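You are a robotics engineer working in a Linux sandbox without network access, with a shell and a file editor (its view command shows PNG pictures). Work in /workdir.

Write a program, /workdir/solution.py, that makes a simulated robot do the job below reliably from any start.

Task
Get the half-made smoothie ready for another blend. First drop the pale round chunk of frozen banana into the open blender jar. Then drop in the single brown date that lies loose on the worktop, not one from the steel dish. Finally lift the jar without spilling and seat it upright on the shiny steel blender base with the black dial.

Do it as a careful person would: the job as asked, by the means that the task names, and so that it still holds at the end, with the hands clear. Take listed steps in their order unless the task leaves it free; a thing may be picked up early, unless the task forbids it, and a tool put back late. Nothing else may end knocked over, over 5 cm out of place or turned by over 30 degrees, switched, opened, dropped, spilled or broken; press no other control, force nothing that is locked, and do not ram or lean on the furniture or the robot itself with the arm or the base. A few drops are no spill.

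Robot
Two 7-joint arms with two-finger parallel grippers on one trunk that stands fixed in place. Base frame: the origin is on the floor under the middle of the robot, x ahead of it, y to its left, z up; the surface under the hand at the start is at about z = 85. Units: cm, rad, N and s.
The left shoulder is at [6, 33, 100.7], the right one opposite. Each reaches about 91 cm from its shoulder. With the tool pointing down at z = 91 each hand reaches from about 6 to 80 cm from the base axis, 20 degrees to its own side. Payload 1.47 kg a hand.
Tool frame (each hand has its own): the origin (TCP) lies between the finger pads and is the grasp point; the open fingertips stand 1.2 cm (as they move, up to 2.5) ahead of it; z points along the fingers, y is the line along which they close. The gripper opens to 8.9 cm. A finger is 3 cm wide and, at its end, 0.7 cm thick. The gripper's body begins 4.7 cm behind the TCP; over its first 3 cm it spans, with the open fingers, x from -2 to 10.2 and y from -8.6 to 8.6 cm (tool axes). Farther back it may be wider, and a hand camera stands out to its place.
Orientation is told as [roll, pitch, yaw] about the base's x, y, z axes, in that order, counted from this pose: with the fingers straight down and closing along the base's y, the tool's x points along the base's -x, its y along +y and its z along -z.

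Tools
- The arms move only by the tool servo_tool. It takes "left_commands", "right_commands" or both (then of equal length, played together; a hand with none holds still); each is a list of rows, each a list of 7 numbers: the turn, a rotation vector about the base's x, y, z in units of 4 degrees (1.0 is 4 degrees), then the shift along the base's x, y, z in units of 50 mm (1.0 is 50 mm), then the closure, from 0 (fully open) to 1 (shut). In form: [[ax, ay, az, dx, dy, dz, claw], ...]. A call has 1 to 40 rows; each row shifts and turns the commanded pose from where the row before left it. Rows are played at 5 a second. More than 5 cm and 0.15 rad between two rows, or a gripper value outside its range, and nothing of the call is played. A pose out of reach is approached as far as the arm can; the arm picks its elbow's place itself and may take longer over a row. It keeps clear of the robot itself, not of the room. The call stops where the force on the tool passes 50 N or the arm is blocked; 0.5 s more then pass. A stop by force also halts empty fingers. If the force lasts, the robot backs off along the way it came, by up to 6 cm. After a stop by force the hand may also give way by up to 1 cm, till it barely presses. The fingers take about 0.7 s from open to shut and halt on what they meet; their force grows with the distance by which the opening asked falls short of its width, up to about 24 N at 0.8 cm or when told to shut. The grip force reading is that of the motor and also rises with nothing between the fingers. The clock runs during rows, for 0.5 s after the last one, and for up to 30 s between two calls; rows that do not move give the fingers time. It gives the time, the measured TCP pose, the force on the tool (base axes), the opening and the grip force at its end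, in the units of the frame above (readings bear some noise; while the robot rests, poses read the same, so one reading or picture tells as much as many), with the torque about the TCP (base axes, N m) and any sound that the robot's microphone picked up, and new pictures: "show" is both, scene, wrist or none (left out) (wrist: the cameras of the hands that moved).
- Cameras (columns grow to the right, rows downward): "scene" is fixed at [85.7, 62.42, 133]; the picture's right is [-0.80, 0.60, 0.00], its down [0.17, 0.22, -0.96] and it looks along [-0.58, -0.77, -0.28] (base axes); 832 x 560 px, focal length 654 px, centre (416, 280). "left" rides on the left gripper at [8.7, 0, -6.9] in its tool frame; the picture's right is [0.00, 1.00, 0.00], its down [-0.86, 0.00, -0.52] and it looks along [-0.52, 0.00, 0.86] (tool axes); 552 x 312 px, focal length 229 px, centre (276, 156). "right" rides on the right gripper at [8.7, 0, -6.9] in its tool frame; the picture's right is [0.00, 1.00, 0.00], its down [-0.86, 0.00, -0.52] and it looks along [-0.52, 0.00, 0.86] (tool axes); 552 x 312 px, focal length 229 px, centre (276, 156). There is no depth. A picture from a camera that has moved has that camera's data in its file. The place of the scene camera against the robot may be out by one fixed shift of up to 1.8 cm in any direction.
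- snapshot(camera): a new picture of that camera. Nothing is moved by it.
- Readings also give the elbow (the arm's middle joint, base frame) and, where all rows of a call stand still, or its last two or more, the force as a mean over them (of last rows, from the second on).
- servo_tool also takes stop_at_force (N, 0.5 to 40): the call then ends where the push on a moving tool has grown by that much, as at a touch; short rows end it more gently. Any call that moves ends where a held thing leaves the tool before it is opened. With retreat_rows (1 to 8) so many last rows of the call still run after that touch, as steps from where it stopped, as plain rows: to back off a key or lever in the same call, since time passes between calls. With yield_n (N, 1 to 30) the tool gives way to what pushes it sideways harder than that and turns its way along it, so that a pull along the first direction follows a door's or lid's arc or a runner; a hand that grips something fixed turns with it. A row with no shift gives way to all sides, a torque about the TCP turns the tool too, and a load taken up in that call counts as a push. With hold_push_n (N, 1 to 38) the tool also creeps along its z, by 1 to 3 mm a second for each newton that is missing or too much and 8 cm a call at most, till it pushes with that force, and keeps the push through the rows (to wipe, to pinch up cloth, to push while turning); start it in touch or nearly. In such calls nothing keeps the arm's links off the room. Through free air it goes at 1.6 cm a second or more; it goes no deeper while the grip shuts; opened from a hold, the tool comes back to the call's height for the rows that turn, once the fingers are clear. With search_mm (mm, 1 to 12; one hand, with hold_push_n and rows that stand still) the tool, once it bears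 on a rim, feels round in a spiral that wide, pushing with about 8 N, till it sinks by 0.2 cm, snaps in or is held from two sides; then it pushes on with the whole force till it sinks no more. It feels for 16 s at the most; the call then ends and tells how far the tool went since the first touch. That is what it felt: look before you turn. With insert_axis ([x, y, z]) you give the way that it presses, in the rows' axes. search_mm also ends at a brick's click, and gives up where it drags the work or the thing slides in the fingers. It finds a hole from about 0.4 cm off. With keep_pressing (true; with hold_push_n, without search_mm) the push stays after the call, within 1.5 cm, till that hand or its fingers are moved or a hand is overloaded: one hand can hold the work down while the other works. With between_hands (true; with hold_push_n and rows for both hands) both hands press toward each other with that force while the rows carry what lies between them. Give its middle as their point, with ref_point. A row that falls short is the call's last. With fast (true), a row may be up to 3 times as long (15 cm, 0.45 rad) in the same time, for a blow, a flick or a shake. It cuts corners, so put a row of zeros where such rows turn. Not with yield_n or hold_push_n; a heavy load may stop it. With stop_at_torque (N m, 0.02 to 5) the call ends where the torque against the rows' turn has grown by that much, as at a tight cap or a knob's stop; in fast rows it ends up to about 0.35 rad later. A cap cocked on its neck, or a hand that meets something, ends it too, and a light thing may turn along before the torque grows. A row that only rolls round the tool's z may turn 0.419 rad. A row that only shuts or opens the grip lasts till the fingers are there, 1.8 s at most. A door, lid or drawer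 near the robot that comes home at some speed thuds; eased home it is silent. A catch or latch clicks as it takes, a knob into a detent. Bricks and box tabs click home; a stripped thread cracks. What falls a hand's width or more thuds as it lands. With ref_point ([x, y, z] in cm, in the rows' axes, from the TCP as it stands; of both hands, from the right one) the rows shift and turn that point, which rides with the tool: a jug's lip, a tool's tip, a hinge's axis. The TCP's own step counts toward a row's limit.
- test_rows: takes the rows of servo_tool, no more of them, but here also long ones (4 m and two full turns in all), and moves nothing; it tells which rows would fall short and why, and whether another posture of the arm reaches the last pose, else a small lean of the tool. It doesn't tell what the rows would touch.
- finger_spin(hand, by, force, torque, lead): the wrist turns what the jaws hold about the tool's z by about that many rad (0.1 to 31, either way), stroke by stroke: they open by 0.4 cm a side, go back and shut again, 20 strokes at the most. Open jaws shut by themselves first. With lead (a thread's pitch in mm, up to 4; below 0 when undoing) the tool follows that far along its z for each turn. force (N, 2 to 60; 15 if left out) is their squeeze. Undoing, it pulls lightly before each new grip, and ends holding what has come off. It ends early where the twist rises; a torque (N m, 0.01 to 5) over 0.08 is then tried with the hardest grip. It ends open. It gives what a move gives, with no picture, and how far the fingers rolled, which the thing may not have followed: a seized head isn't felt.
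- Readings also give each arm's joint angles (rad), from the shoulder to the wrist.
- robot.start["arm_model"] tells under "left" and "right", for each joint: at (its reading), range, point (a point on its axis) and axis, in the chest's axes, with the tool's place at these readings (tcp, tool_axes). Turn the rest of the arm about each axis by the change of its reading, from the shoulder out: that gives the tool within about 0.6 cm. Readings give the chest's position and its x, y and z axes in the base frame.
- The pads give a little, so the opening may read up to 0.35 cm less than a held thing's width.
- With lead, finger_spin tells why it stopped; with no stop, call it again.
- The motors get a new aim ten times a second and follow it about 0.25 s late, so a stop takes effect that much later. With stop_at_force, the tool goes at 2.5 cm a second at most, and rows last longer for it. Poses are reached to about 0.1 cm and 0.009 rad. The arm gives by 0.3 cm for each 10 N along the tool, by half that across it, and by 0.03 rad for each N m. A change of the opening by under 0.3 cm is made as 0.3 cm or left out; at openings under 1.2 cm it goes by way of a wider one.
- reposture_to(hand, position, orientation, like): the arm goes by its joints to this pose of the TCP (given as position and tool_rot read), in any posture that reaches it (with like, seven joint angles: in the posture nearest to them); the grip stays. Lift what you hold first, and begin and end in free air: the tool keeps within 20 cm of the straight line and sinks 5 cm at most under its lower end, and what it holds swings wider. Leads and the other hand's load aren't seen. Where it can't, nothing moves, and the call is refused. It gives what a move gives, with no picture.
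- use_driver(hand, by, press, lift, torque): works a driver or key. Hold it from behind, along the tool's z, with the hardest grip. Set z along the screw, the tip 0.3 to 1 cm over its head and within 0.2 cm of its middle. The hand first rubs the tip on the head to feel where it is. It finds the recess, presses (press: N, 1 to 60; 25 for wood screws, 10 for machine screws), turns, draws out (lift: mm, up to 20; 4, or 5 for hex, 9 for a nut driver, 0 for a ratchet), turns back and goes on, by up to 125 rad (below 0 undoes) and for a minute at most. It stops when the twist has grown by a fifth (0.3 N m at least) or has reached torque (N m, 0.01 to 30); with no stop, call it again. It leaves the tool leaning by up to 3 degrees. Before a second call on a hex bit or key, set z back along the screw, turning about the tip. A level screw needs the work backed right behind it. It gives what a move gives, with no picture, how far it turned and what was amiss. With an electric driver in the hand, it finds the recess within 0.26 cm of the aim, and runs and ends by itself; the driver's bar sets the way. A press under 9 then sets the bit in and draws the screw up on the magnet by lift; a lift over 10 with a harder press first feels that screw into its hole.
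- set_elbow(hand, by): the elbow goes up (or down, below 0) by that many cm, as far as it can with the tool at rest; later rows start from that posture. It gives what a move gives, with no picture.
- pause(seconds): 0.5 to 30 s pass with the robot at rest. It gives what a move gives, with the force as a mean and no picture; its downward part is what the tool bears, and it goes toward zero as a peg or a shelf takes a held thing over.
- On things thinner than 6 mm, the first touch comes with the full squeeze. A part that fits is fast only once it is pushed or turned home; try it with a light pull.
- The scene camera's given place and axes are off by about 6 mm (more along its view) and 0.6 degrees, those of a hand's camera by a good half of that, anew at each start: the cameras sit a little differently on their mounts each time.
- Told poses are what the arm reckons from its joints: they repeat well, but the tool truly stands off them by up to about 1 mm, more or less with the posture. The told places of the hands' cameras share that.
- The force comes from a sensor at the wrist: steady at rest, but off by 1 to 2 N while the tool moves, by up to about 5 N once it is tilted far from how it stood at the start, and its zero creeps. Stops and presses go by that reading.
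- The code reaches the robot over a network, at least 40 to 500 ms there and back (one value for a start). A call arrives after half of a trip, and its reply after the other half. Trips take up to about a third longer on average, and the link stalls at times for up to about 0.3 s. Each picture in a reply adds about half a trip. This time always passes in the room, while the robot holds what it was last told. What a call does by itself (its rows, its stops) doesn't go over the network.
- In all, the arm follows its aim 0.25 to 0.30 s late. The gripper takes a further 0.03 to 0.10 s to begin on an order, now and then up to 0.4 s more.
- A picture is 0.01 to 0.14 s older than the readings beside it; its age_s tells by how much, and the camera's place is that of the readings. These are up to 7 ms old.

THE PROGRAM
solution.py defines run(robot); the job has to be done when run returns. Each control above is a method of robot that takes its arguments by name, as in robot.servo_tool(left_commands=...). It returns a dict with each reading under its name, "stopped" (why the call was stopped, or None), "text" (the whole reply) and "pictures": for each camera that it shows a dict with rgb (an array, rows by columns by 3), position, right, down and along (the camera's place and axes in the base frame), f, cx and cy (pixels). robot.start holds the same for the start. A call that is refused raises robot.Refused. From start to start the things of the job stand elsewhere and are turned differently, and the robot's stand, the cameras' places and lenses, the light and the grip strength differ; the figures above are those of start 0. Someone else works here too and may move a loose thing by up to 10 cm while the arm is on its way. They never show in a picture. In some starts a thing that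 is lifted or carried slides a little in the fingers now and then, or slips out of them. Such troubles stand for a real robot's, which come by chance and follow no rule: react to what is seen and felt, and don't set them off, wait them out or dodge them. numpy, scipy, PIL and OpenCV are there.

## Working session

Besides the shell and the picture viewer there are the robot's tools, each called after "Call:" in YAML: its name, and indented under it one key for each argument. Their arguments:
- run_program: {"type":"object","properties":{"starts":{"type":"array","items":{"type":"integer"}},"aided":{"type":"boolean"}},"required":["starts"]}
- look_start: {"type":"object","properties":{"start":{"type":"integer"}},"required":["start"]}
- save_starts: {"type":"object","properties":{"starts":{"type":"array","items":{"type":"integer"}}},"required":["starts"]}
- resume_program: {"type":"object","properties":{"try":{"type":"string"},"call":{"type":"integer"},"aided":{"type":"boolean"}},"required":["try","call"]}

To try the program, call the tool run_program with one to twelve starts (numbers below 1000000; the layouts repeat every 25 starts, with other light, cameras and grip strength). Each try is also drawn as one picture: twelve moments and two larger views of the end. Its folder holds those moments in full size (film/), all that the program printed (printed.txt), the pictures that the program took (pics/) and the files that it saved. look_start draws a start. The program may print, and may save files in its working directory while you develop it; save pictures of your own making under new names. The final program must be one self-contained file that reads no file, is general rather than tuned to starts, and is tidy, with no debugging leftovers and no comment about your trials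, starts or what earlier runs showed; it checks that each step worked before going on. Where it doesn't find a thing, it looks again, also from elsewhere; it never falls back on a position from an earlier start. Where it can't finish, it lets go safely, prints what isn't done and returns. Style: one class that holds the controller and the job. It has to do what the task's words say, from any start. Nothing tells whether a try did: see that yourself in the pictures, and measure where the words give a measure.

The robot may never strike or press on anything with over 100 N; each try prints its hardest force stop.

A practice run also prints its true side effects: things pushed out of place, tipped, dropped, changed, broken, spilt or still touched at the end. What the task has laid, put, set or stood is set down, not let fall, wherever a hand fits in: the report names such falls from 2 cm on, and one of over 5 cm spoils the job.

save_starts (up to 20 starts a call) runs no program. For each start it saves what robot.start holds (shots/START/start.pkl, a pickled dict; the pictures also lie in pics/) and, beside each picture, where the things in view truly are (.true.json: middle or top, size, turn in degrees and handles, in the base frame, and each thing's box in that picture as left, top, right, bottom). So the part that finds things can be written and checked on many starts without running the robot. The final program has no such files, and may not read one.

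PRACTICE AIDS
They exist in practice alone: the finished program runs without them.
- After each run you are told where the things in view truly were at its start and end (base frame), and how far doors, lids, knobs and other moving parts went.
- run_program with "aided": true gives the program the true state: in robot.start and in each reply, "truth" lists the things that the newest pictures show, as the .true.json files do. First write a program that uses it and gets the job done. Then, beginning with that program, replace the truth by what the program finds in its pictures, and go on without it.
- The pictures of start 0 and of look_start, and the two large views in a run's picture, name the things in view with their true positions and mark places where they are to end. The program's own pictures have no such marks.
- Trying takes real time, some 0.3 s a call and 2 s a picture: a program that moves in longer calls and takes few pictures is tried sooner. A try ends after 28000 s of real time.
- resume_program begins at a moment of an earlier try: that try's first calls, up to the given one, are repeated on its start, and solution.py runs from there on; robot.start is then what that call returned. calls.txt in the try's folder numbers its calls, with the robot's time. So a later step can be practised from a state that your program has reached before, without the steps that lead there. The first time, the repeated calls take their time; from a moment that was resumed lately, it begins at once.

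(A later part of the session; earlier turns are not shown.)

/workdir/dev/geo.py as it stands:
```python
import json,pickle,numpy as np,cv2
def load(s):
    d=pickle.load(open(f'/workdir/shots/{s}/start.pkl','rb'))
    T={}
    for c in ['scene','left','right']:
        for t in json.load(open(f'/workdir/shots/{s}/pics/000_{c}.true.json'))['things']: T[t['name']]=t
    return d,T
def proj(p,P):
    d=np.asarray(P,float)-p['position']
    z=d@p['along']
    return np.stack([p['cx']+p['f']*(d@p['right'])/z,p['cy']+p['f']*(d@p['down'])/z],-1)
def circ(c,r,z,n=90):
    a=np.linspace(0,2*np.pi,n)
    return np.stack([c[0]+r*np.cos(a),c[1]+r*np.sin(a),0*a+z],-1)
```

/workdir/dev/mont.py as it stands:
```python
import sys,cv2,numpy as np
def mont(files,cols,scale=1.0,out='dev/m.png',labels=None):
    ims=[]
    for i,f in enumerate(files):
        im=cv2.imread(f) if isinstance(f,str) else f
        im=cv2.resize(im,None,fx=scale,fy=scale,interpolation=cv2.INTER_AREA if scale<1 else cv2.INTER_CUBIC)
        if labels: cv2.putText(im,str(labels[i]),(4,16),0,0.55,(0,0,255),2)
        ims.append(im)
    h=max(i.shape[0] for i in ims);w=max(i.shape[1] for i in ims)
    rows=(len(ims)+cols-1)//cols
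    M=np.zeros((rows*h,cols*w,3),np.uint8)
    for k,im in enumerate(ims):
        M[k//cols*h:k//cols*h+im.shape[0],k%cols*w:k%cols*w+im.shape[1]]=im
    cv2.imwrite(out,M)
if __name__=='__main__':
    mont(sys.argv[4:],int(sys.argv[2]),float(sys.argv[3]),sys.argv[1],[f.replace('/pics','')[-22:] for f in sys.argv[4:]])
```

Call:
run_program:
  starts: [5,6,7,8,9,10,11,12,13,14,15,16]
  aided: true

```text
start 5: the program ran to its end; ended at 95 s after 37 calls; force stops 0; side effects: none; picture: runs/010_start5/film.png
truly, at the start (base frame, cm): frozen banana chunk middle [36.0, 18.0, 86.2], turned 85.0 degrees; blender jar middle [54.3, -17.2, 94.4], turned -72.0 degrees; pitted date middle [35.9, -18.6, 85.8], turned -84.0 degrees; blender seat top [68.8, 1.9, 97.4], turned -90.0 degrees; blender drive coupling middle [68.8, 1.9, 96.8], turned to 0.0 degrees (shut 0.0, open 360.0); blender speed dial middle [61.7, -2.9, 89.0], turned to 0.0 degrees (shut 0.0, open 100.0)
truly, at the end (base frame, cm): blender jar middle [68.8, 1.9, 106.8], turned -72.0 degrees; blender seat top [68.8, 1.9, 97.4], turned -90.0 degrees; blender base middle [68.8, 1.9, 91.9], turned -90.0 degrees; blender speed dial middle [61.7, -2.9, 89.0], turned to 0.0 degrees (shut 0.0, open 100.0); plastic milk jug middle [66.1, 30.5, 92.5], turned 120.0 degrees; tall glass middle [83.0, 30.5, 91.8], turned -90.0 degrees
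truly, parts that move: blender drive coupling turns from 0 (shut) to 360 (open) degrees: 0 at the start, 0 to 0 on the way, 0 at the end; blender speed dial turns from 0 (shut) to 100 (open) degrees: 0 at the start, 0 to 0 on the way, 0 at the end; left cupboard door turns from 0 (shut) to 108 (open) degrees: 0 at the start, 0 to 0 on the way, 0 at the end; microwave door turns from 0 (shut) to 100 (open) degrees: 0 at the start, 0 to 0 on the way, 0 at the end

start 6: the program ran to its end; ended at 100 s after 37 calls; force stops 0; side effects: none; picture: runs/010_start6/film.png
truly, at the start (base frame, cm): frozen banana chunk middle [52.6, 14.2, 86.2], turned -73.0 degrees; blender jar middle [39.3, 2.4, 94.4], turned 55.0 degrees; pitted date middle [53.6, -46.4, 85.8], turned -94.0 degrees; blender seat top [68.8, 6.9, 97.4], turned -90.0 degrees; blender drive coupling middle [68.8, 6.9, 96.8], turned to 0.0 degrees (shut 0.0, open 360.0); blender speed dial middle [61.7, 2.1, 89.0], turned to 0.0 degrees (shut 0.0, open 100.0); blender base middle [68.8, 6.9, 91.9], turned -90.0 degrees
truly, at the end (base frame, cm): blender jar middle [68.8, 7.0, 106.8], turned 55.0 degrees; blender base middle [68.8, 6.9, 91.9], turned -90.0 degrees; blender speed dial middle [61.7, 2.1, 89.0], turned to 0.0 degrees (shut 0.0, open 100.0); plastic milk jug middle [66.1, 35.5, 92.5], turned 120.0 degrees; tall glass middle [83.0, 35.5, 91.8], turned -90.0 degrees
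truly, parts that move: blender drive coupling turns from 0 (shut) to 360 (open) degrees: 0 at the start, 0 to 0 on the way, 0 at the end; blender speed dial turns from 0 (shut) to 100 (open) degrees: 0 at the start, 0 to 0 on the way, 0 at the end; left cupboard door turns from 0 (shut) to 108 (open) degrees: 0 at the start, 0 to 0 on the way, 0 at the end; microwave power dial turns from 0 (shut) to 180 (open) degrees: 180 at the start, 180 to 180 on the way, 180 at the end; microwave timer dial turns from 0 (shut) to 300 (open) degrees: 0 at the start, 0 to 0 on the way, 0 at the end; microwave door turns from 0 (shut) to 100 (open) degrees: 0 at the start, 0 to 0 on the way, 0 at the end

start 7: the program ran to its end; ended at 96 s after 47 calls; force stops 0; side effects: none; picture: runs/010_start7/film.png
truly, at the start (base frame, cm): frozen banana chunk middle [38.8, 23.7, 86.2], turned -158.0 degrees; blender jar middle [40.0, 5.3, 94.4], turned 157.0 degrees; pitted date middle [53.0, -11.7, 85.8], turned 14.0 degrees; blender seat top [68.8, 11.9, 97.4], turned -90.0 degrees
truly, at the end (base frame, cm): blender jar middle [68.7, 12.0, 106.8], turned 143.0 degrees; blender seat top [68.8, 11.9, 97.4], turned -90.0 degrees; blender base middle [68.8, 11.9, 91.9], turned -90.0 degrees; blender speed dial middle [61.7, 7.1, 89.0], turned to 0.0 degrees (shut 0.0, open 100.0); plastic milk jug middle [66.1, 40.5, 92.5], turned 120.0 degrees; blender cord middle [69.8, -43.2, 86.3]; tall glass middle [83.0, 40.5, 91.8], turned -90.0 degrees
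truly, parts that move: blender drive coupling turns from 0 (shut) to 360 (open) degrees: 0 at the start, 0 to 0 on the way, -0 at the end; blender speed dial turns from 0 (shut) to 100 (open) degrees: 0 at the start, 0 to 0 on the way, 0 at the end; left cupboard door turns from 0 (shut) to 108 (open) degrees: 0 at the start, 0 to 0 on the way, 0 at the end; microwave door turns from 0 (shut) to 100 (open) degrees: 0 at the start, 0 to 0 on the way, 0 at the end

start 8: the program ran to its end; ended at 103 s after 47 calls; force stops 0; side effects: none; picture: runs/010_start8/film.png
truly, at the start (base frame, cm): frozen banana chunk middle [36.7, 24.6, 86.2], turned 87.0 degrees; blender jar middle [46.2, 10.5, 94.4], turned -113.0 degrees; pitted date middle [55.2, -24.4, 85.8], turned -147.0 degrees; blender seat top [68.8, 11.9, 97.4], turned -90.0 degrees; blender speed dial middle [61.7, 7.1, 89.0], turned to 0.0 degrees (shut 0.0, open 100.0)
truly, at the end (base frame, cm): blender jar middle [68.7, 11.9, 106.8], turned -119.0 degrees; blender base middle [68.7, 11.9, 91.9], turned -90.0 degrees; blender speed dial middle [61.7, 7.1, 89.0], turned to 0.0 degrees (shut 0.0, open 100.0); plastic milk jug middle [66.1, 40.5, 92.5], turned 120.0 degrees; blender cord middle [69.8, -43.2, 86.3]; tall glass middle [83.0, 40.5, 91.8], turned -90.0 degrees
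truly, parts that move: blender speed dial turns from 0 (shut) to 100 (open) degrees: 0 at the start, 0 to 0 on the way, 0 at the end; blender drive coupling turns from 0 (shut) to 360 (open) degrees: 0 at the start, 0 to 0 on the way, -0 at the end; left cupboard door turns from 0 (shut) to 108 (open) degrees: 0 at the start, 0 to 0 on the way, 0 at the end; microwave door turns from 0 (shut) to 100 (open) degrees: 0 at the start, 0 to 0 on the way, 0 at the end; microwave power dial turns from 0 (shut) to 180 (open) degrees: 180 at the start, 180 to 180 on the way, 180 at the end; microwave timer dial turns from 0 (shut) to 300 (open) degrees: 0 at the start, 0 to 0 on the way, 0 at the end; food processor dial turns from 0 (shut) to 60 (open) degrees: 0 at the start, 0 to 0 on the way, 0 at the end

start 9: the program ran to its end; ended at 100 s after 37 calls; force stops 0; side effects: none; picture: runs/010_start9/film.png
truly, at the start (base frame, cm): frozen banana chunk middle [47.9, 28.0, 86.2], turned -167.0 degrees; blender jar middle [44.7, -5.2, 94.4], turned 8.0 degrees; pitted date middle [39.3, -29.3, 85.8], turned -18.0 degrees; blender seat top [73.8, 16.9, 97.4], turned -90.0 degrees
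truly, at the end (base frame, cm): blender jar middle [73.7, 16.9, 106.8], turned 7.0 degrees; blender base middle [73.8, 16.9, 91.9], turned -90.0 degrees; blender speed dial middle [66.7, 12.1, 89.0], turned to 0.0 degrees (shut 0.0, open 100.0); plastic milk jug middle [71.1, 45.5, 92.5], turned 120.0 degrees; tall glass middle [88.0, 45.5, 91.8], turned -90.0 degrees
truly, parts that move: blender drive coupling turns from 0 (shut) to 360 (open) degrees: 0 at the start, 0 to 0 on the way, 0 at the end; blender speed dial turns from 0 (shut) to 100 (open) degrees: 0 at the start, 0 to 0 on the way, 0 at the end; left cupboard door turns from 0 (shut) to 108 (open) degrees: 0 at the start, 0 to 0 on the way, 0 at the end; right cupboard door turns from 0 (shut) to 108 (open) degrees: 0 at the start, 0 to 0 on the way, 0 at the end; food processor dial turns from 0 (shut) to 60 (open) degrees: 0 at the start, 0 to 0 on the way, 0 at the end; pulse button slides from 0 (shut) to 3 (open) mm: -0 at the start, -0 to -0 on the way, -0 at the end

start 10: the program ran to its end; ended at 88 s after 37 calls; force stops 0; side effects: none; picture: runs/010_start10/film.png
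truly, at the start (base frame, cm): frozen banana chunk middle [39.4, 30.7, 86.2], turned -122.0 degrees; blender jar middle [50.5, 5.9, 94.4], turned 170.0 degrees; pitted date middle [40.0, -21.2, 85.8], turned -122.0 degrees; blender seat top [73.8, 6.9, 97.4], turned -90.0 degrees
truly, at the end (base frame, cm): blender jar middle [73.8, 6.9, 106.8], turned 168.0 degrees; blender seat top [73.8, 6.9, 97.4], turned -90.0 degrees; blender base middle [73.8, 6.9, 91.9], turned -90.0 degrees; blender speed dial middle [66.7, 2.1, 89.0], turned to 0.0 degrees (shut 0.0, open 100.0); plastic milk jug middle [71.1, 35.5, 92.5], turned 120.0 degrees; tall glass middle [88.0, 35.5, 91.8], turned -90.0 degrees
truly, parts that move: blender drive coupling turns from 0 (shut) to 360 (open) degrees: 0 at the start, 0 to 0 on the way, 0 at the end; blender speed dial turns from 0 (shut) to 100 (open) degrees: 0 at the start, 0 to 0 on the way, 0 at the end; left cupboard door turns from 0 (shut) to 108 (open) degrees: 0 at the start, 0 to 0 on the way, 0 at the end

start 11: the program ran to its end; ended at 100 s after 37 calls; force stops 0; side effects: none; picture: runs/010_start11/film.png
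truly, at the start (base frame, cm): frozen banana chunk middle [57.2, 46.3, 86.2], turned -88.0 degrees; blender jar middle [43.0, 4.4, 94.4], turned -98.0 degrees; pitted date middle [55.5, -35.5, 85.8], turned -13.0 degrees; blender seat top [73.8, 11.9, 97.4], turned -90.0 degrees
truly, at the end (base frame, cm): blender jar middle [73.9, 11.9, 106.8], turned -100.0 degrees; blender base middle [73.8, 11.9, 91.9], turned -90.0 degrees; blender speed dial middle [66.7, 7.1, 89.0], turned to 0.0 degrees (shut 0.0, open 100.0); plastic milk jug middle [71.1, 40.5, 92.5], turned 120.0 degrees; tall glass middle [88.0, 40.5, 91.8], turned -90.0 degrees
truly, parts that move: blender drive coupling turns from 0 (shut) to 360 (open) degrees: 0 at the start, 0 to 0 on the way, -0 at the end; top drawer slides from 0 (shut) to 475 (open) mm: 0 at the start, 0 to 0 on the way, 0 at the end; blender speed dial turns from 0 (shut) to 100 (open) degrees: 0 at the start, 0 to 0 on the way, 0 at the end; second drawer slides from 0 (shut) to 475 (open) mm: 0 at the start, 0 to 0 on the way, 0 at the end; microwave power dial turns from 0 (shut) to 180 (open) degrees: 180 at the start, 180 to 180 on the way, 180 at the end; microwave door turns from 0 (shut) to 100 (open) degrees: 0 at the start, 0 to 0 on the way, 0 at the end; microwave timer dial turns from 0 (shut) to 300 (open) degrees: 0 at the start, 0 to 0 on the way, 0 at the end; food processor dial turns from 0 (shut) to 60 (open) degrees: 0 at the start, 0 to 0 on the way, 0 at the end

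start 12: the program ran to its end; ended at 90 s after 37 calls; force stops 0; side effects: none; picture: runs/010_start12/film.png
truly, at the start (base frame, cm): frozen banana chunk middle [44.9, 38.9, 86.2], turned 134.0 degrees; blender jar middle [38.7, 3.5, 94.4], turned -69.0 degrees; pitted date middle [55.3, -7.2, 85.8], turned -121.0 degrees; blender seat top [68.8, 11.9, 97.4], turned -90.0 degrees; blender drive coupling middle [68.8, 11.9, 96.8], turned to 0.0 degrees (shut 0.0, open 360.0)
truly, at the end (base frame, cm): blender jar middle [68.9, 12.0, 106.8], turned -70.0 degrees; blender base middle [68.8, 11.9, 91.9], turned -90.0 degrees; blender speed dial middle [61.7, 7.1, 89.0], turned to 0.0 degrees (shut 0.0, open 100.0); plastic milk jug middle [66.1, 40.5, 92.5], turned 120.0 degrees; tall glass middle [83.0, 40.5, 91.8], turned -90.0 degrees; blender cord middle [69.8, -43.2, 86.3]
truly, parts that move: blender drive coupling turns from 0 (shut) to 360 (open) degrees: 0 at the start, 0 to 0 on the way, -0 at the end; blender speed dial turns from 0 (shut) to 100 (open) degrees: 0 at the start, 0 to 0 on the way, 0 at the end; second drawer slides from 0 (shut) to 475 (open) mm: 0 at the start, 0 to 0 on the way, 0 at the end; left cupboard door turns from 0 (shut) to 108 (open) degrees: 0 at the start, 0 to 0 on the way, 0 at the end; microwave door turns from 0 (shut) to 100 (open) degrees: 0 at the start, 0 to 0 on the way, 0 at the end

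start 13: the program ran to its end; ended at 99 s after 37 calls; force stops 0; side effects: none; picture: runs/010_start13/film.png
truly, at the start (base frame, cm): frozen banana chunk middle [30.5, 27.5, 86.2], turned 144.0 degrees; blender jar middle [47.4, -2.5, 94.4], turned 0.0 degrees; pitted date middle [40.0, -45.5, 85.8], turned 111.0 degrees; blender seat top [63.8, 6.9, 97.4], turned -90.0 degrees; blender drive coupling middle [63.8, 6.9, 96.8], turned to 0.0 degrees (shut 0.0, open 360.0); blender speed dial middle [56.7, 2.1, 89.0], turned to 0.0 degrees (shut 0.0, open 100.0); blender base middle [63.8, 6.9, 91.9], turned -90.0 degrees
truly, at the end (base frame, cm): blender jar middle [63.8, 6.8, 106.8], turned 0.0 degrees; blender seat top [63.8, 6.9, 97.4], turned -90.0 degrees; blender base middle [63.8, 6.9, 91.9], turned -90.0 degrees; blender speed dial middle [56.7, 2.1, 89.0], turned to 0.0 degrees (shut 0.0, open 100.0); plastic milk jug middle [61.1, 35.5, 92.5], turned 120.0 degrees; blender cord middle [64.8, -48.2, 86.3]; tall glass middle [78.0, 35.5, 91.8], turned -90.0 degrees; microwave door middle [80.1, -33.2, 98.4], turned to 0.0 degrees (shut 0.0, open 100.0)
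truly, parts that move: blender drive coupling turns from 0 (shut) to 360 (open) degrees: 0 at the start, 0 to 0 on the way, -0 at the end; blender speed dial turns from 0 (shut) to 100 (open) degrees: 0 at the start, 0 to 0 on the way, 0 at the end; left cupboard door turns from 0 (shut) to 108 (open) degrees: 0 at the start, 0 to 0 on the way, 0 at the end; microwave power dial turns from 0 (shut) to 180 (open) degrees: 180 at the start, 180 to 180 on the way, 180 at the end; microwave timer dial turns from 0 (shut) to 300 (open) degrees: 0 at the start, 0 to 0 on the way, 0 at the end; microwave door turns from 0 (shut) to 100 (open) degrees: 0 at the start, 0 to 0 on the way, 0 at the end

start 14: the program ran to its end; ended at 91 s after 37 calls; force stops 0; side effects: none; picture: runs/010_start14/film.png
truly, at the start (base frame, cm): frozen banana chunk middle [33.5, 41.8, 86.2], turned 89.0 degrees; blender jar middle [39.9, -0.4, 94.4], turned 60.0 degrees; pitted date middle [46.8, -15.7, 85.8], turned -16.0 degrees; blender seat top [68.8, 6.9, 97.4], turned -90.0 degrees; blender speed dial middle [61.7, 2.1, 89.0], turned to 0.0 degrees (shut 0.0, open 100.0); blender drive coupling middle [68.8, 6.9, 96.8], turned to 0.0 degrees (shut 0.0, open 360.0)
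truly, at the end (base frame, cm): blender jar middle [68.8, 7.0, 106.8], turned 61.0 degrees; blender base middle [68.8, 6.9, 91.9], turned -90.0 degrees; blender speed dial middle [61.7, 2.1, 89.0], turned to 0.0 degrees (shut 0.0, open 100.0); plastic milk jug middle [66.1, 35.5, 92.5], turned 120.0 degrees; tall glass middle [83.0, 35.5, 91.8], turned -90.0 degrees
truly, parts that move: blender speed dial turns from 0 (shut) to 100 (open) degrees: 0 at the start, 0 to 0 on the way, 0 at the end; blender drive coupling turns from 0 (shut) to 360 (open) degrees: 0 at the start, 0 to 0 on the way, 0 at the end; second drawer slides from 0 (shut) to 475 (open) mm: 0 at the start, 0 to 0 on the way, 0 at the end; microwave door turns from 0 (shut) to 100 (open) degrees: 0 at the start, 0 to 0 on the way, 0 at the end; food processor dial turns from 0 (shut) to 60 (open) degrees: 0 at the start, 0 to 0 on the way, 0 at the end

start 15: the program ran to its end; ended at 94 s after 47 calls; force stops 0; side effects: none; picture: runs/010_start15/film.png
truly, at the start (base frame, cm): frozen banana chunk middle [45.3, 34.3, 86.2], turned -61.0 degrees; blender jar middle [42.3, 19.2, 94.4], turned -54.0 degrees; pitted date middle [54.9, -10.3, 85.8], turned -67.0 degrees; blender seat top [68.7, 11.9, 97.4], turned -90.0 degrees
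truly, at the end (base frame, cm): blender jar middle [68.7, 11.9, 106.8], turned -55.0 degrees; pitted date middle [54.9, -10.3, 85.8], turned -67.0 degrees; blender base middle [68.7, 11.9, 91.9], turned -90.0 degrees; plastic milk jug middle [66.1, 40.5, 92.5], turned 120.0 degrees; tall glass middle [83.0, 40.5, 91.8], turned -90.0 degrees
truly, parts that move: blender drive coupling turns from 0 (shut) to 360 (open) degrees: 0 at the start, 0 to 0 on the way, 0 at the end; blender speed dial turns from 0 (shut) to 100 (open) degrees: 0 at the start, 0 to 0 on the way, 0 at the end; microwave door turns from 0 (shut) to 100 (open) degrees: 0 at the start, 0 to 0 on the way, 0 at the end; microwave power dial turns from 0 (shut) to 180 (open) degrees: 180 at the start, 180 to 180 on the way, 180 at the end; microwave timer dial turns from 0 (shut) to 300 (open) degrees: 0 at the start, 0 to 0 on the way, 0 at the end

start 16: the program ran to its end; ended at 87 s after 47 calls; force stops 0; side effects: none; picture: runs/010_start16/film.png
truly, at the start (base frame, cm): frozen banana chunk middle [47.5, 21.6, 86.2], turned 156.0 degrees; blender jar middle [43.3, 2.5, 94.4], turned 83.0 degrees; pitted date middle [41.6, -41.0, 85.8], turned 49.0 degrees; blender seat top [68.8, 6.9, 97.4], turned -90.0 degrees
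truly, at the end (base frame, cm): blender jar middle [68.8, 7.0, 106.8], turned 80.0 degrees; blender seat top [68.8, 6.9, 97.4], turned -90.0 degrees; blender base middle [68.8, 6.9, 91.9], turned -90.0 degrees; blender speed dial middle [61.7, 2.1, 89.0], turned to 0.0 degrees (shut 0.0, open 100.0); plastic milk jug middle [66.1, 35.5, 92.5], turned 120.0 degrees; tall glass middle [83.0, 35.5, 91.8], turned -90.0 degrees
truly, parts that move: blender drive coupling turns from 0 (shut) to 360 (open) degrees: 0 at the start, 0 to 0 on the way, 0 at the end; blender speed dial turns from 0 (shut) to 100 (open) degrees: 0 at the start, 0 to 0 on the way, 0 at the end; left cupboard door turns from 0 (shut) to 108 (open) degrees: 0 at the start, 0 to 0 on the way, 0 at the end; microwave door turns from 0 (shut) to 100 (open) degrees: 0 at the start, 0 to 0 on the way, 0 at the end
```

```bash
cd /workdir; for s in 7 8 15 16; do echo == $s; grep -E "held|lifted|overjar|z87|jar (at|lift|over|aligned|touch)" runs/010_start$s/log.txt | sed -E 's/frozen banana chunk/ban/; s/pitted //; s/stopped in.*/STOP/; /^[0-9.]+ jar/ s/(banana|date) \[[^]]*\] tilt [0-9]+ yaw [-0-9.]+//g; s/\.0 / /g' | cut -c1-150; done
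```

```text
== 7
12.4 ban z87.75 [38.8, 23.75, 87.67] Fz 0.2 w 6.47 0.2   
14.5 ban held [38.8, 23.75, 87.69] Fz 0.2 w 3.14 27.7   
17.1 ban lifted [38.74, 23.77, 111.91] Fz 0.2 w 3.14 27.7  banana [38.8, 23.8, 110.4] tilt 0 yaw -158  
19.2 ban overjar [38.43, 6.6, 112.93] Fz -1.4 w 3.14 27.8  banana [39.0, 6.1, 111.6] tilt 31 yaw -177  
41.4 date z87.75 [53.03, -11.72, 87.89] Fz 0.2 w 5.02 0.1   
43.4 date held [53.03, -11.73, 87.9] Fz 0.1 w 1.88 27.9   
46.1 date lifted [52.96, -11.68, 112.03] Fz -0.1 w 1.88 27.8  date [53.0, -11.7, 109.9] tilt 0 yaw 14  
49 date overjar [38.67, 3.78, 113.12] Fz 0.3 w 1.88 27.8  date [39.4, 4.6, 111.3] tilt 31 yaw -41  
67.2 jar at [39.55, 11.6, 101.75] Fz -1.2 w 4.46 0   
69.3 jar held [39.58, 11.59, 101.75] Fz -0.6 w 0.69 27.8     
70.8 jar lift3 [39.48, 11.62, 104.66] Fz -8.4 w 0.69 27.5   jar [39.8, 5.5, 97.2] tilt 1 yaw 156   
73.9 jar lift [39.53, 11.6, 118.7] Fz -8.7 w 0.69 27.9   jar [39.8, 5.4, 111.3] tilt 1 yaw 156   
77.9 jar over [68.27, 18.19, 117.03] Fz -8.6 w 0.63 28.1   jar [69.0, 11.9, 108.4] tilt 3 yaw 154   
79 jar aligned [68.09, 18.18, 116.67] Fz -4.8 w 0.63 27.4   jar [68.9, 11.9, 108.1] tilt 3 yaw 154   
80.4 jar touch [68.03, 18.22, 116.65] Fz -4.8 w 0.63 27.4  STOP
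82.5 jar aligned [68.06, 18.21, 116.62] Fz -4.8 w 0.63 27.2   
83.8 jar touch [68.09, 18.24, 116.61] Fz -6.3 w 0.63 27.7  STOP
85.9 jar aligned [67.94, 18.19, 116.62] Fz -7.5 w 0.63 27.3   
87.3 jar touch [67.93, 18.2, 116.59] Fz -5.6 w 0.63 27.9  STOP
89.3 jar aligned [68.02, 18.3, 116.59] Fz -7 w 0.63 28.2   
90.8 jar touch [68.01, 18.35, 116.55] Fz -6.1 w 0.63 27.2  STOP
== 8
12.6 ban z87.75 [36.57, 24.72, 87.83] Fz -0.1 w 6.48 0.1   
14.8 ban held [36.57, 24.72, 87.86] Fz 0.2 w 3.08 27.8   
17.5 ban lifted [36.58, 24.78, 112.07] Fz -0.6 w 3.08 28.3  banana [36.8, 24.7, 110.4] tilt 0 yaw 87  
19.7 ban overjar [44.3, 11.55, 113.09] Fz -0.4 w 3 27.5  banana [45.0, 11.1, 111.7] tilt 32 yaw 75  
42.2 date z87.75 [55.28, -24.3, 87.75] Fz 0.5 w 5 0.1   
44.4 date held [55.29, -24.31, 87.79] Fz 0.1 w 1.88 27.8   
47.2 date lifted [55.24, -24.27, 111.95] Fz 0.2 w 1.88 27.8  date [55.3, -24.3, 110.0] tilt 0 yaw -147  
51.5 date overjar [44.94, 9.24, 113.04] Fz -0.5 w 1.84 27.8  date [45.7, 10.0, 111.4] tilt 31 yaw -43  
70.8 jar at [45.67, 16.83, 101.88] Fz 0.4 w 4.4 0   
73 jar held [45.67, 16.85, 101.88] Fz 1 w 0.68 28     
74.7 jar lift3 [45.62, 16.95, 104.83] Fz -7.5 w 0.64 28   jar [46.0, 10.7, 96.7] tilt 1 yaw -117   
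77.9 jar lift [45.55, 16.83, 118.93] Fz -7.4 w 0.64 27.8   jar [46.0, 10.5, 110.8] tilt 1 yaw -117   
81.2 jar over [68.16, 18.29, 117.34] Fz -6.5 w 0.64 27.2   jar [68.8, 11.8, 108.4] tilt 2 yaw -117   
82.4 jar aligned [68.14, 18.46, 116.97] Fz -4.7 w 0.6 27.8   jar [68.8, 11.9, 108.1] tilt 2 yaw -117   
83.8 jar touch [68.16, 18.46, 116.95] Fz -4.4 w 0.6 27.7  STOP
86.3 jar aligned [68.2, 18.47, 116.95] Fz -0.6 w 0.6 27.6   
87.8 jar touch [68.18, 18.48, 116.95] Fz -3 w 0.6 28  STOP
90 jar aligned [68.2, 18.44, 116.97] Fz 0.3 w 0.6 27.6   
91.8 jar touch [68.16, 18.45, 116.97] Fz -4.2 w 0.6 27.8  STOP
94 jar aligned [68.15, 18.55, 116.9] Fz -0.1 w 0.6 27.7   
95.7 jar touch [68.13, 18.54, 116.9] Fz -3.9 w 0.6 27.7  STOP
== 15
12.2 ban z87.75 [45.31, 34.2, 87.86] Fz 0.1 w 6.47 0   
14.2 ban held [45.3, 34.2, 87.89] Fz 0.3 w 3.12 26.3   
16.8 ban lifted [45.23, 34.18, 112.08] Fz -0.2 w 3.12 25.7  banana [45.2, 34.2, 110.4] tilt 0 yaw -61  
18.7 ban overjar [40.34, 19.79, 113.09] Fz 1.1 w 3.12 25.7  banana [41.2, 19.5, 111.6] tilt 31 yaw -87  
33.2 date z87.75 [45.52, -27.17, 97.64] Fz 0.1 w 5 0   
35.2 date held [45.53, -27.19, 97.66] Fz 0.1 w 0 19.7   
37.7 date lifted [45.54, -27.23, 119.94] Fz 0.1 w 0 19.1   
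45.4 date z87.75 [45.59, -27.15, 95.65] Fz 0.1 w 5 0.1   
47.4 date held [45.55, -27.2, 95.67] Fz 0.1 w 0 21.6   
49.9 date lifted [45.55, -27.13, 119.95] Fz -0.2 w 0 21.1   
57.7 date z87.75 [45.55, -27.22, 95.62] Fz 0 w 4.95 0   
59.6 date held [45.55, -27.19, 95.67] Fz 0 w 0 20.8   
62.2 date lifted [45.54, -27.15, 119.93] Fz 0 w 0 21   
76.2 jar at [41.9, 25.38, 101.88] Fz 1.2 w 4.47 0   
78.2 jar held [41.93, 25.41, 101.89] Fz 1.5 w 0.68 26    
79.7 jar lift3 [41.9, 25.41, 104.86] Fz -6 w 0.68 26.1   jar [42.2, 19.2, 97.3] tilt 1 yaw -56  
81.9 jar lift [41.84, 25.43, 118.89] Fz -6.3 w 0.68 25.9   jar [42.2, 19.2, 111.4] tilt 1 yaw -56  
85.4 jar over [68.35, 18.14, 117.41] Fz -5.5 w 0.68 25.7   jar [68.7, 11.9, 109.9] tilt 1 yaw -56  
86.4 jar aligned [68.32, 18.09, 116.84] Fz -5.9 w 0.68 26.2   jar [68.7, 11.8, 109.3] tilt 1 yaw -56  
90.1 jar touch [68.39, 18.18, 114.29] Fz -4.1 w 0.68 26.2   jar [68.7, 11.9, 106.8] tilt 0 yaw -56 STOP
== 16
11 ban z87.75 [47.55, 21.71, 87.91] Fz 0.1 w 6.48 0.1   
12.8 ban held [47.55, 21.72, 87.89] Fz 0.1 w 3.13 21.8   
15.2 ban lifted [47.5, 21.78, 112.05] Fz -0.3 w 3.13 21.9  banana [47.5, 21.8, 110.3] tilt 0 yaw 156  
17.1 ban overjar [41.75, 3.82, 113.1] Fz 0 w 3.13 22.3  banana [42.4, 3.3, 111.6] tilt 31 yaw 131  
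36.8 date z87.75 [41.62, -41.19, 87.83] Fz -0.2 w 5 0   
38.4 date held [41.57, -41.15, 87.8] Fz -0.3 w 1.89 22.2   
40.8 date lifted [41.5, -41.12, 111.99] Fz -0.4 w 1.89 21.8  date [41.4, -41.1, 110.0] tilt 0 yaw 49  
44.4 date overjar [41.81, 1.01, 113.05] Fz -0.1 w 1.89 21.9  date [42.6, 1.6, 111.3] tilt 31 yaw 134  
59.9 jar at [42.91, 8.79, 101.83] Fz 0.2 w 4.49 0.2   
61.7 jar held [42.93, 8.78, 101.84] Fz 0.7 w 0.68 21.7    
63.1 jar lift3 [42.88, 8.83, 104.8] Fz -7.1 w 0.71 22.3   jar [43.1, 2.8, 97.1] tilt 2 yaw 82   
65.8 jar lift [42.91, 8.78, 118.83] Fz -7.2 w 0.71 21.2   jar [43.2, 2.7, 111.1] tilt 2 yaw 82   
69.2 jar over [68.38, 13.21, 117.23] Fz -7.5 w 0.71 21.7   jar [68.6, 7.2, 109.6] tilt 2 yaw 82   
70 jar aligned [68.58, 12.93, 116.66] Fz -6.9 w 0.71 21.8   jar [68.8, 6.9, 109.0] tilt 2 yaw 82   
72.1 jar touch [68.64, 12.93, 115.74] Fz -5.1 w 0.71 22.3   jar [68.9, 6.9, 108.1] tilt 2 yaw 82  STOP
73.7 jar aligned [68.62, 12.99, 116.53] Fz -7.3 w 0.71 21.9   jar [68.9, 7.0, 108.9] tilt 2 yaw 82  
75.7 jar touch [68.61, 13.0, 115.75] Fz -5.3 w 0.71 21.9   jar [68.9, 6.9, 108.1] tilt 2 yaw 82  STOP
77.4 jar aligned [68.61, 12.98, 116.6] Fz -7.4 w 0.71 21.9    
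79.5 jar touch [68.56, 13.0, 115.69] Fz -5.3 w 0.71 22.2   jar [68.8, 6.9, 108.0] tilt 2 yaw 82  STOP
81 jar aligned [68.52, 12.98, 116.55] Fz -7.4 w 0.71 21.6    
83 jar touch [68.56, 13.02, 115.71] Fz -5.4 w 0.71 22.3   jar [68.8, 6.9, 108.1] tilt 2 yaw 82  STOP
```

```bash
cd /workdir; grep -E "date (survey|z110|z97)" runs/010_start15/log.txt | head -4| cut -c1-420; cd dev; python3 -c "
from geo import *
import numpy as np
for s in range(100):
    d,T=load(s)
    q=np.array(d['right_joint angles']);l=np.array(d['left_joint angles'])
    if q[6]>-1.5 or l[6]>-1.5 or abs(q[4])>1 or abs(l[4])>1 or q[0]<0.5 or l[0]<0.5 or max(np.abs(d['right_tool_rot']+d['left_tool_rot']))>0.05: print(s,d['right_position'],d['right_tool_rot'],q,d['left_position'],l)
"; cd ..; echo moved:; grep -hE "(survey|z110|z97|z91|z87|hover|pre|seat).*(jar|seat) \[.*tilt" runs/0{09,10}_start*/log.txt | cut -c1-200 | head; grep -E "^[0-9.]+ [a-z ]*(survey|z110|z97|z91|z87).*(banana|date) \[[0-9., -]*8[56]\.[0-9]\]" runs/0{09,10}_start*/log.txt | cut -c1-200 | head
```

```text
28.2 pitted date survey [45.57, -27.12, 119.85] Fz 0.0 w 5.0 0.1   
29.2 pitted date z110 [45.56, -27.13, 119.85] Fz -0.1 w 5.0 0.0   
30.9 pitted date z97 [45.53, -27.14, 106.85] Fz 0.1 w 5.0 0.1   
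39.5 pitted date survey [41.87, -28.85, 119.91] Fz 0.1 w 5.0 0.0   
15 [43.41, -32.98, 122.84] [0.0, 0.0, 0.0] [-1.426 -0.496  0.915  1.468  0.421  1.958  2.735] [32.3, 22.15, 122.83] [ 1.321 -0.613 -0.49   1.709 -0.298  1.972 -2.353]
48 [45.89, -6.0, 122.87] [0.0, 0.0, 0.0] [ 0.4    0.213  0.258  1.004 -0.059  1.93  -2.51 ] [24.94, 20.16, 132.63] [ 0.857 -0.403 -0.129  1.286 -0.066  2.255 -2.447]
50 [45.83, -6.33, 122.87] [0.0, 0.0, -0.002] [ 0.188  0.222  0.529  1.018 -0.119  1.93  -2.477] [30.88, 24.03, 122.81] [ 1.246 -0.661 -0.442  1.747 -0.293  1.995 -2.374]
62 [45.81, -6.18, 122.87] [-0.002, 0.0, 0.0] [ 0.396  0.208  0.258  1.011 -0.058  1.929 -2.513] [28.01, 15.56, 131.86] [ 0.867 -0.278 -0.127  1.223 -0.042  2.194 -2.421]
moved:
```

```bash
cd /workdir
cd dev; cat >> geo.py <<'E'
import glob
def logs(pat='0[01]*'):
    for f in sorted(glob.glob(f'/workdir/runs/{pat}/log.pkl'),key=lambda f:(f.split('/')[-2][:3],int(f.split('start')[-1].split('/')[0]))):
        yield f.split('/')[-2],pickle.load(open(f,'rb'))
E
cat > a.py <<'E'
from geo import *
from mont import mont
ims=[];lab=[]
for n,L in logs():
    for e in L:
        if (n.endswith('t8') and e['tag'] in('jar held','jar over','seat pinchview')) or (n.endswith('t9') and e['tag'] in('jar held',)):
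            ims.append(e['pic']['rgb'][:,130:,::-1].copy());lab.append(n+e['tag'])
mont(ims,2,2.0,'/workdir/dev/m.png',lab)
E
python3 a.py
```

```text
(no output)
```

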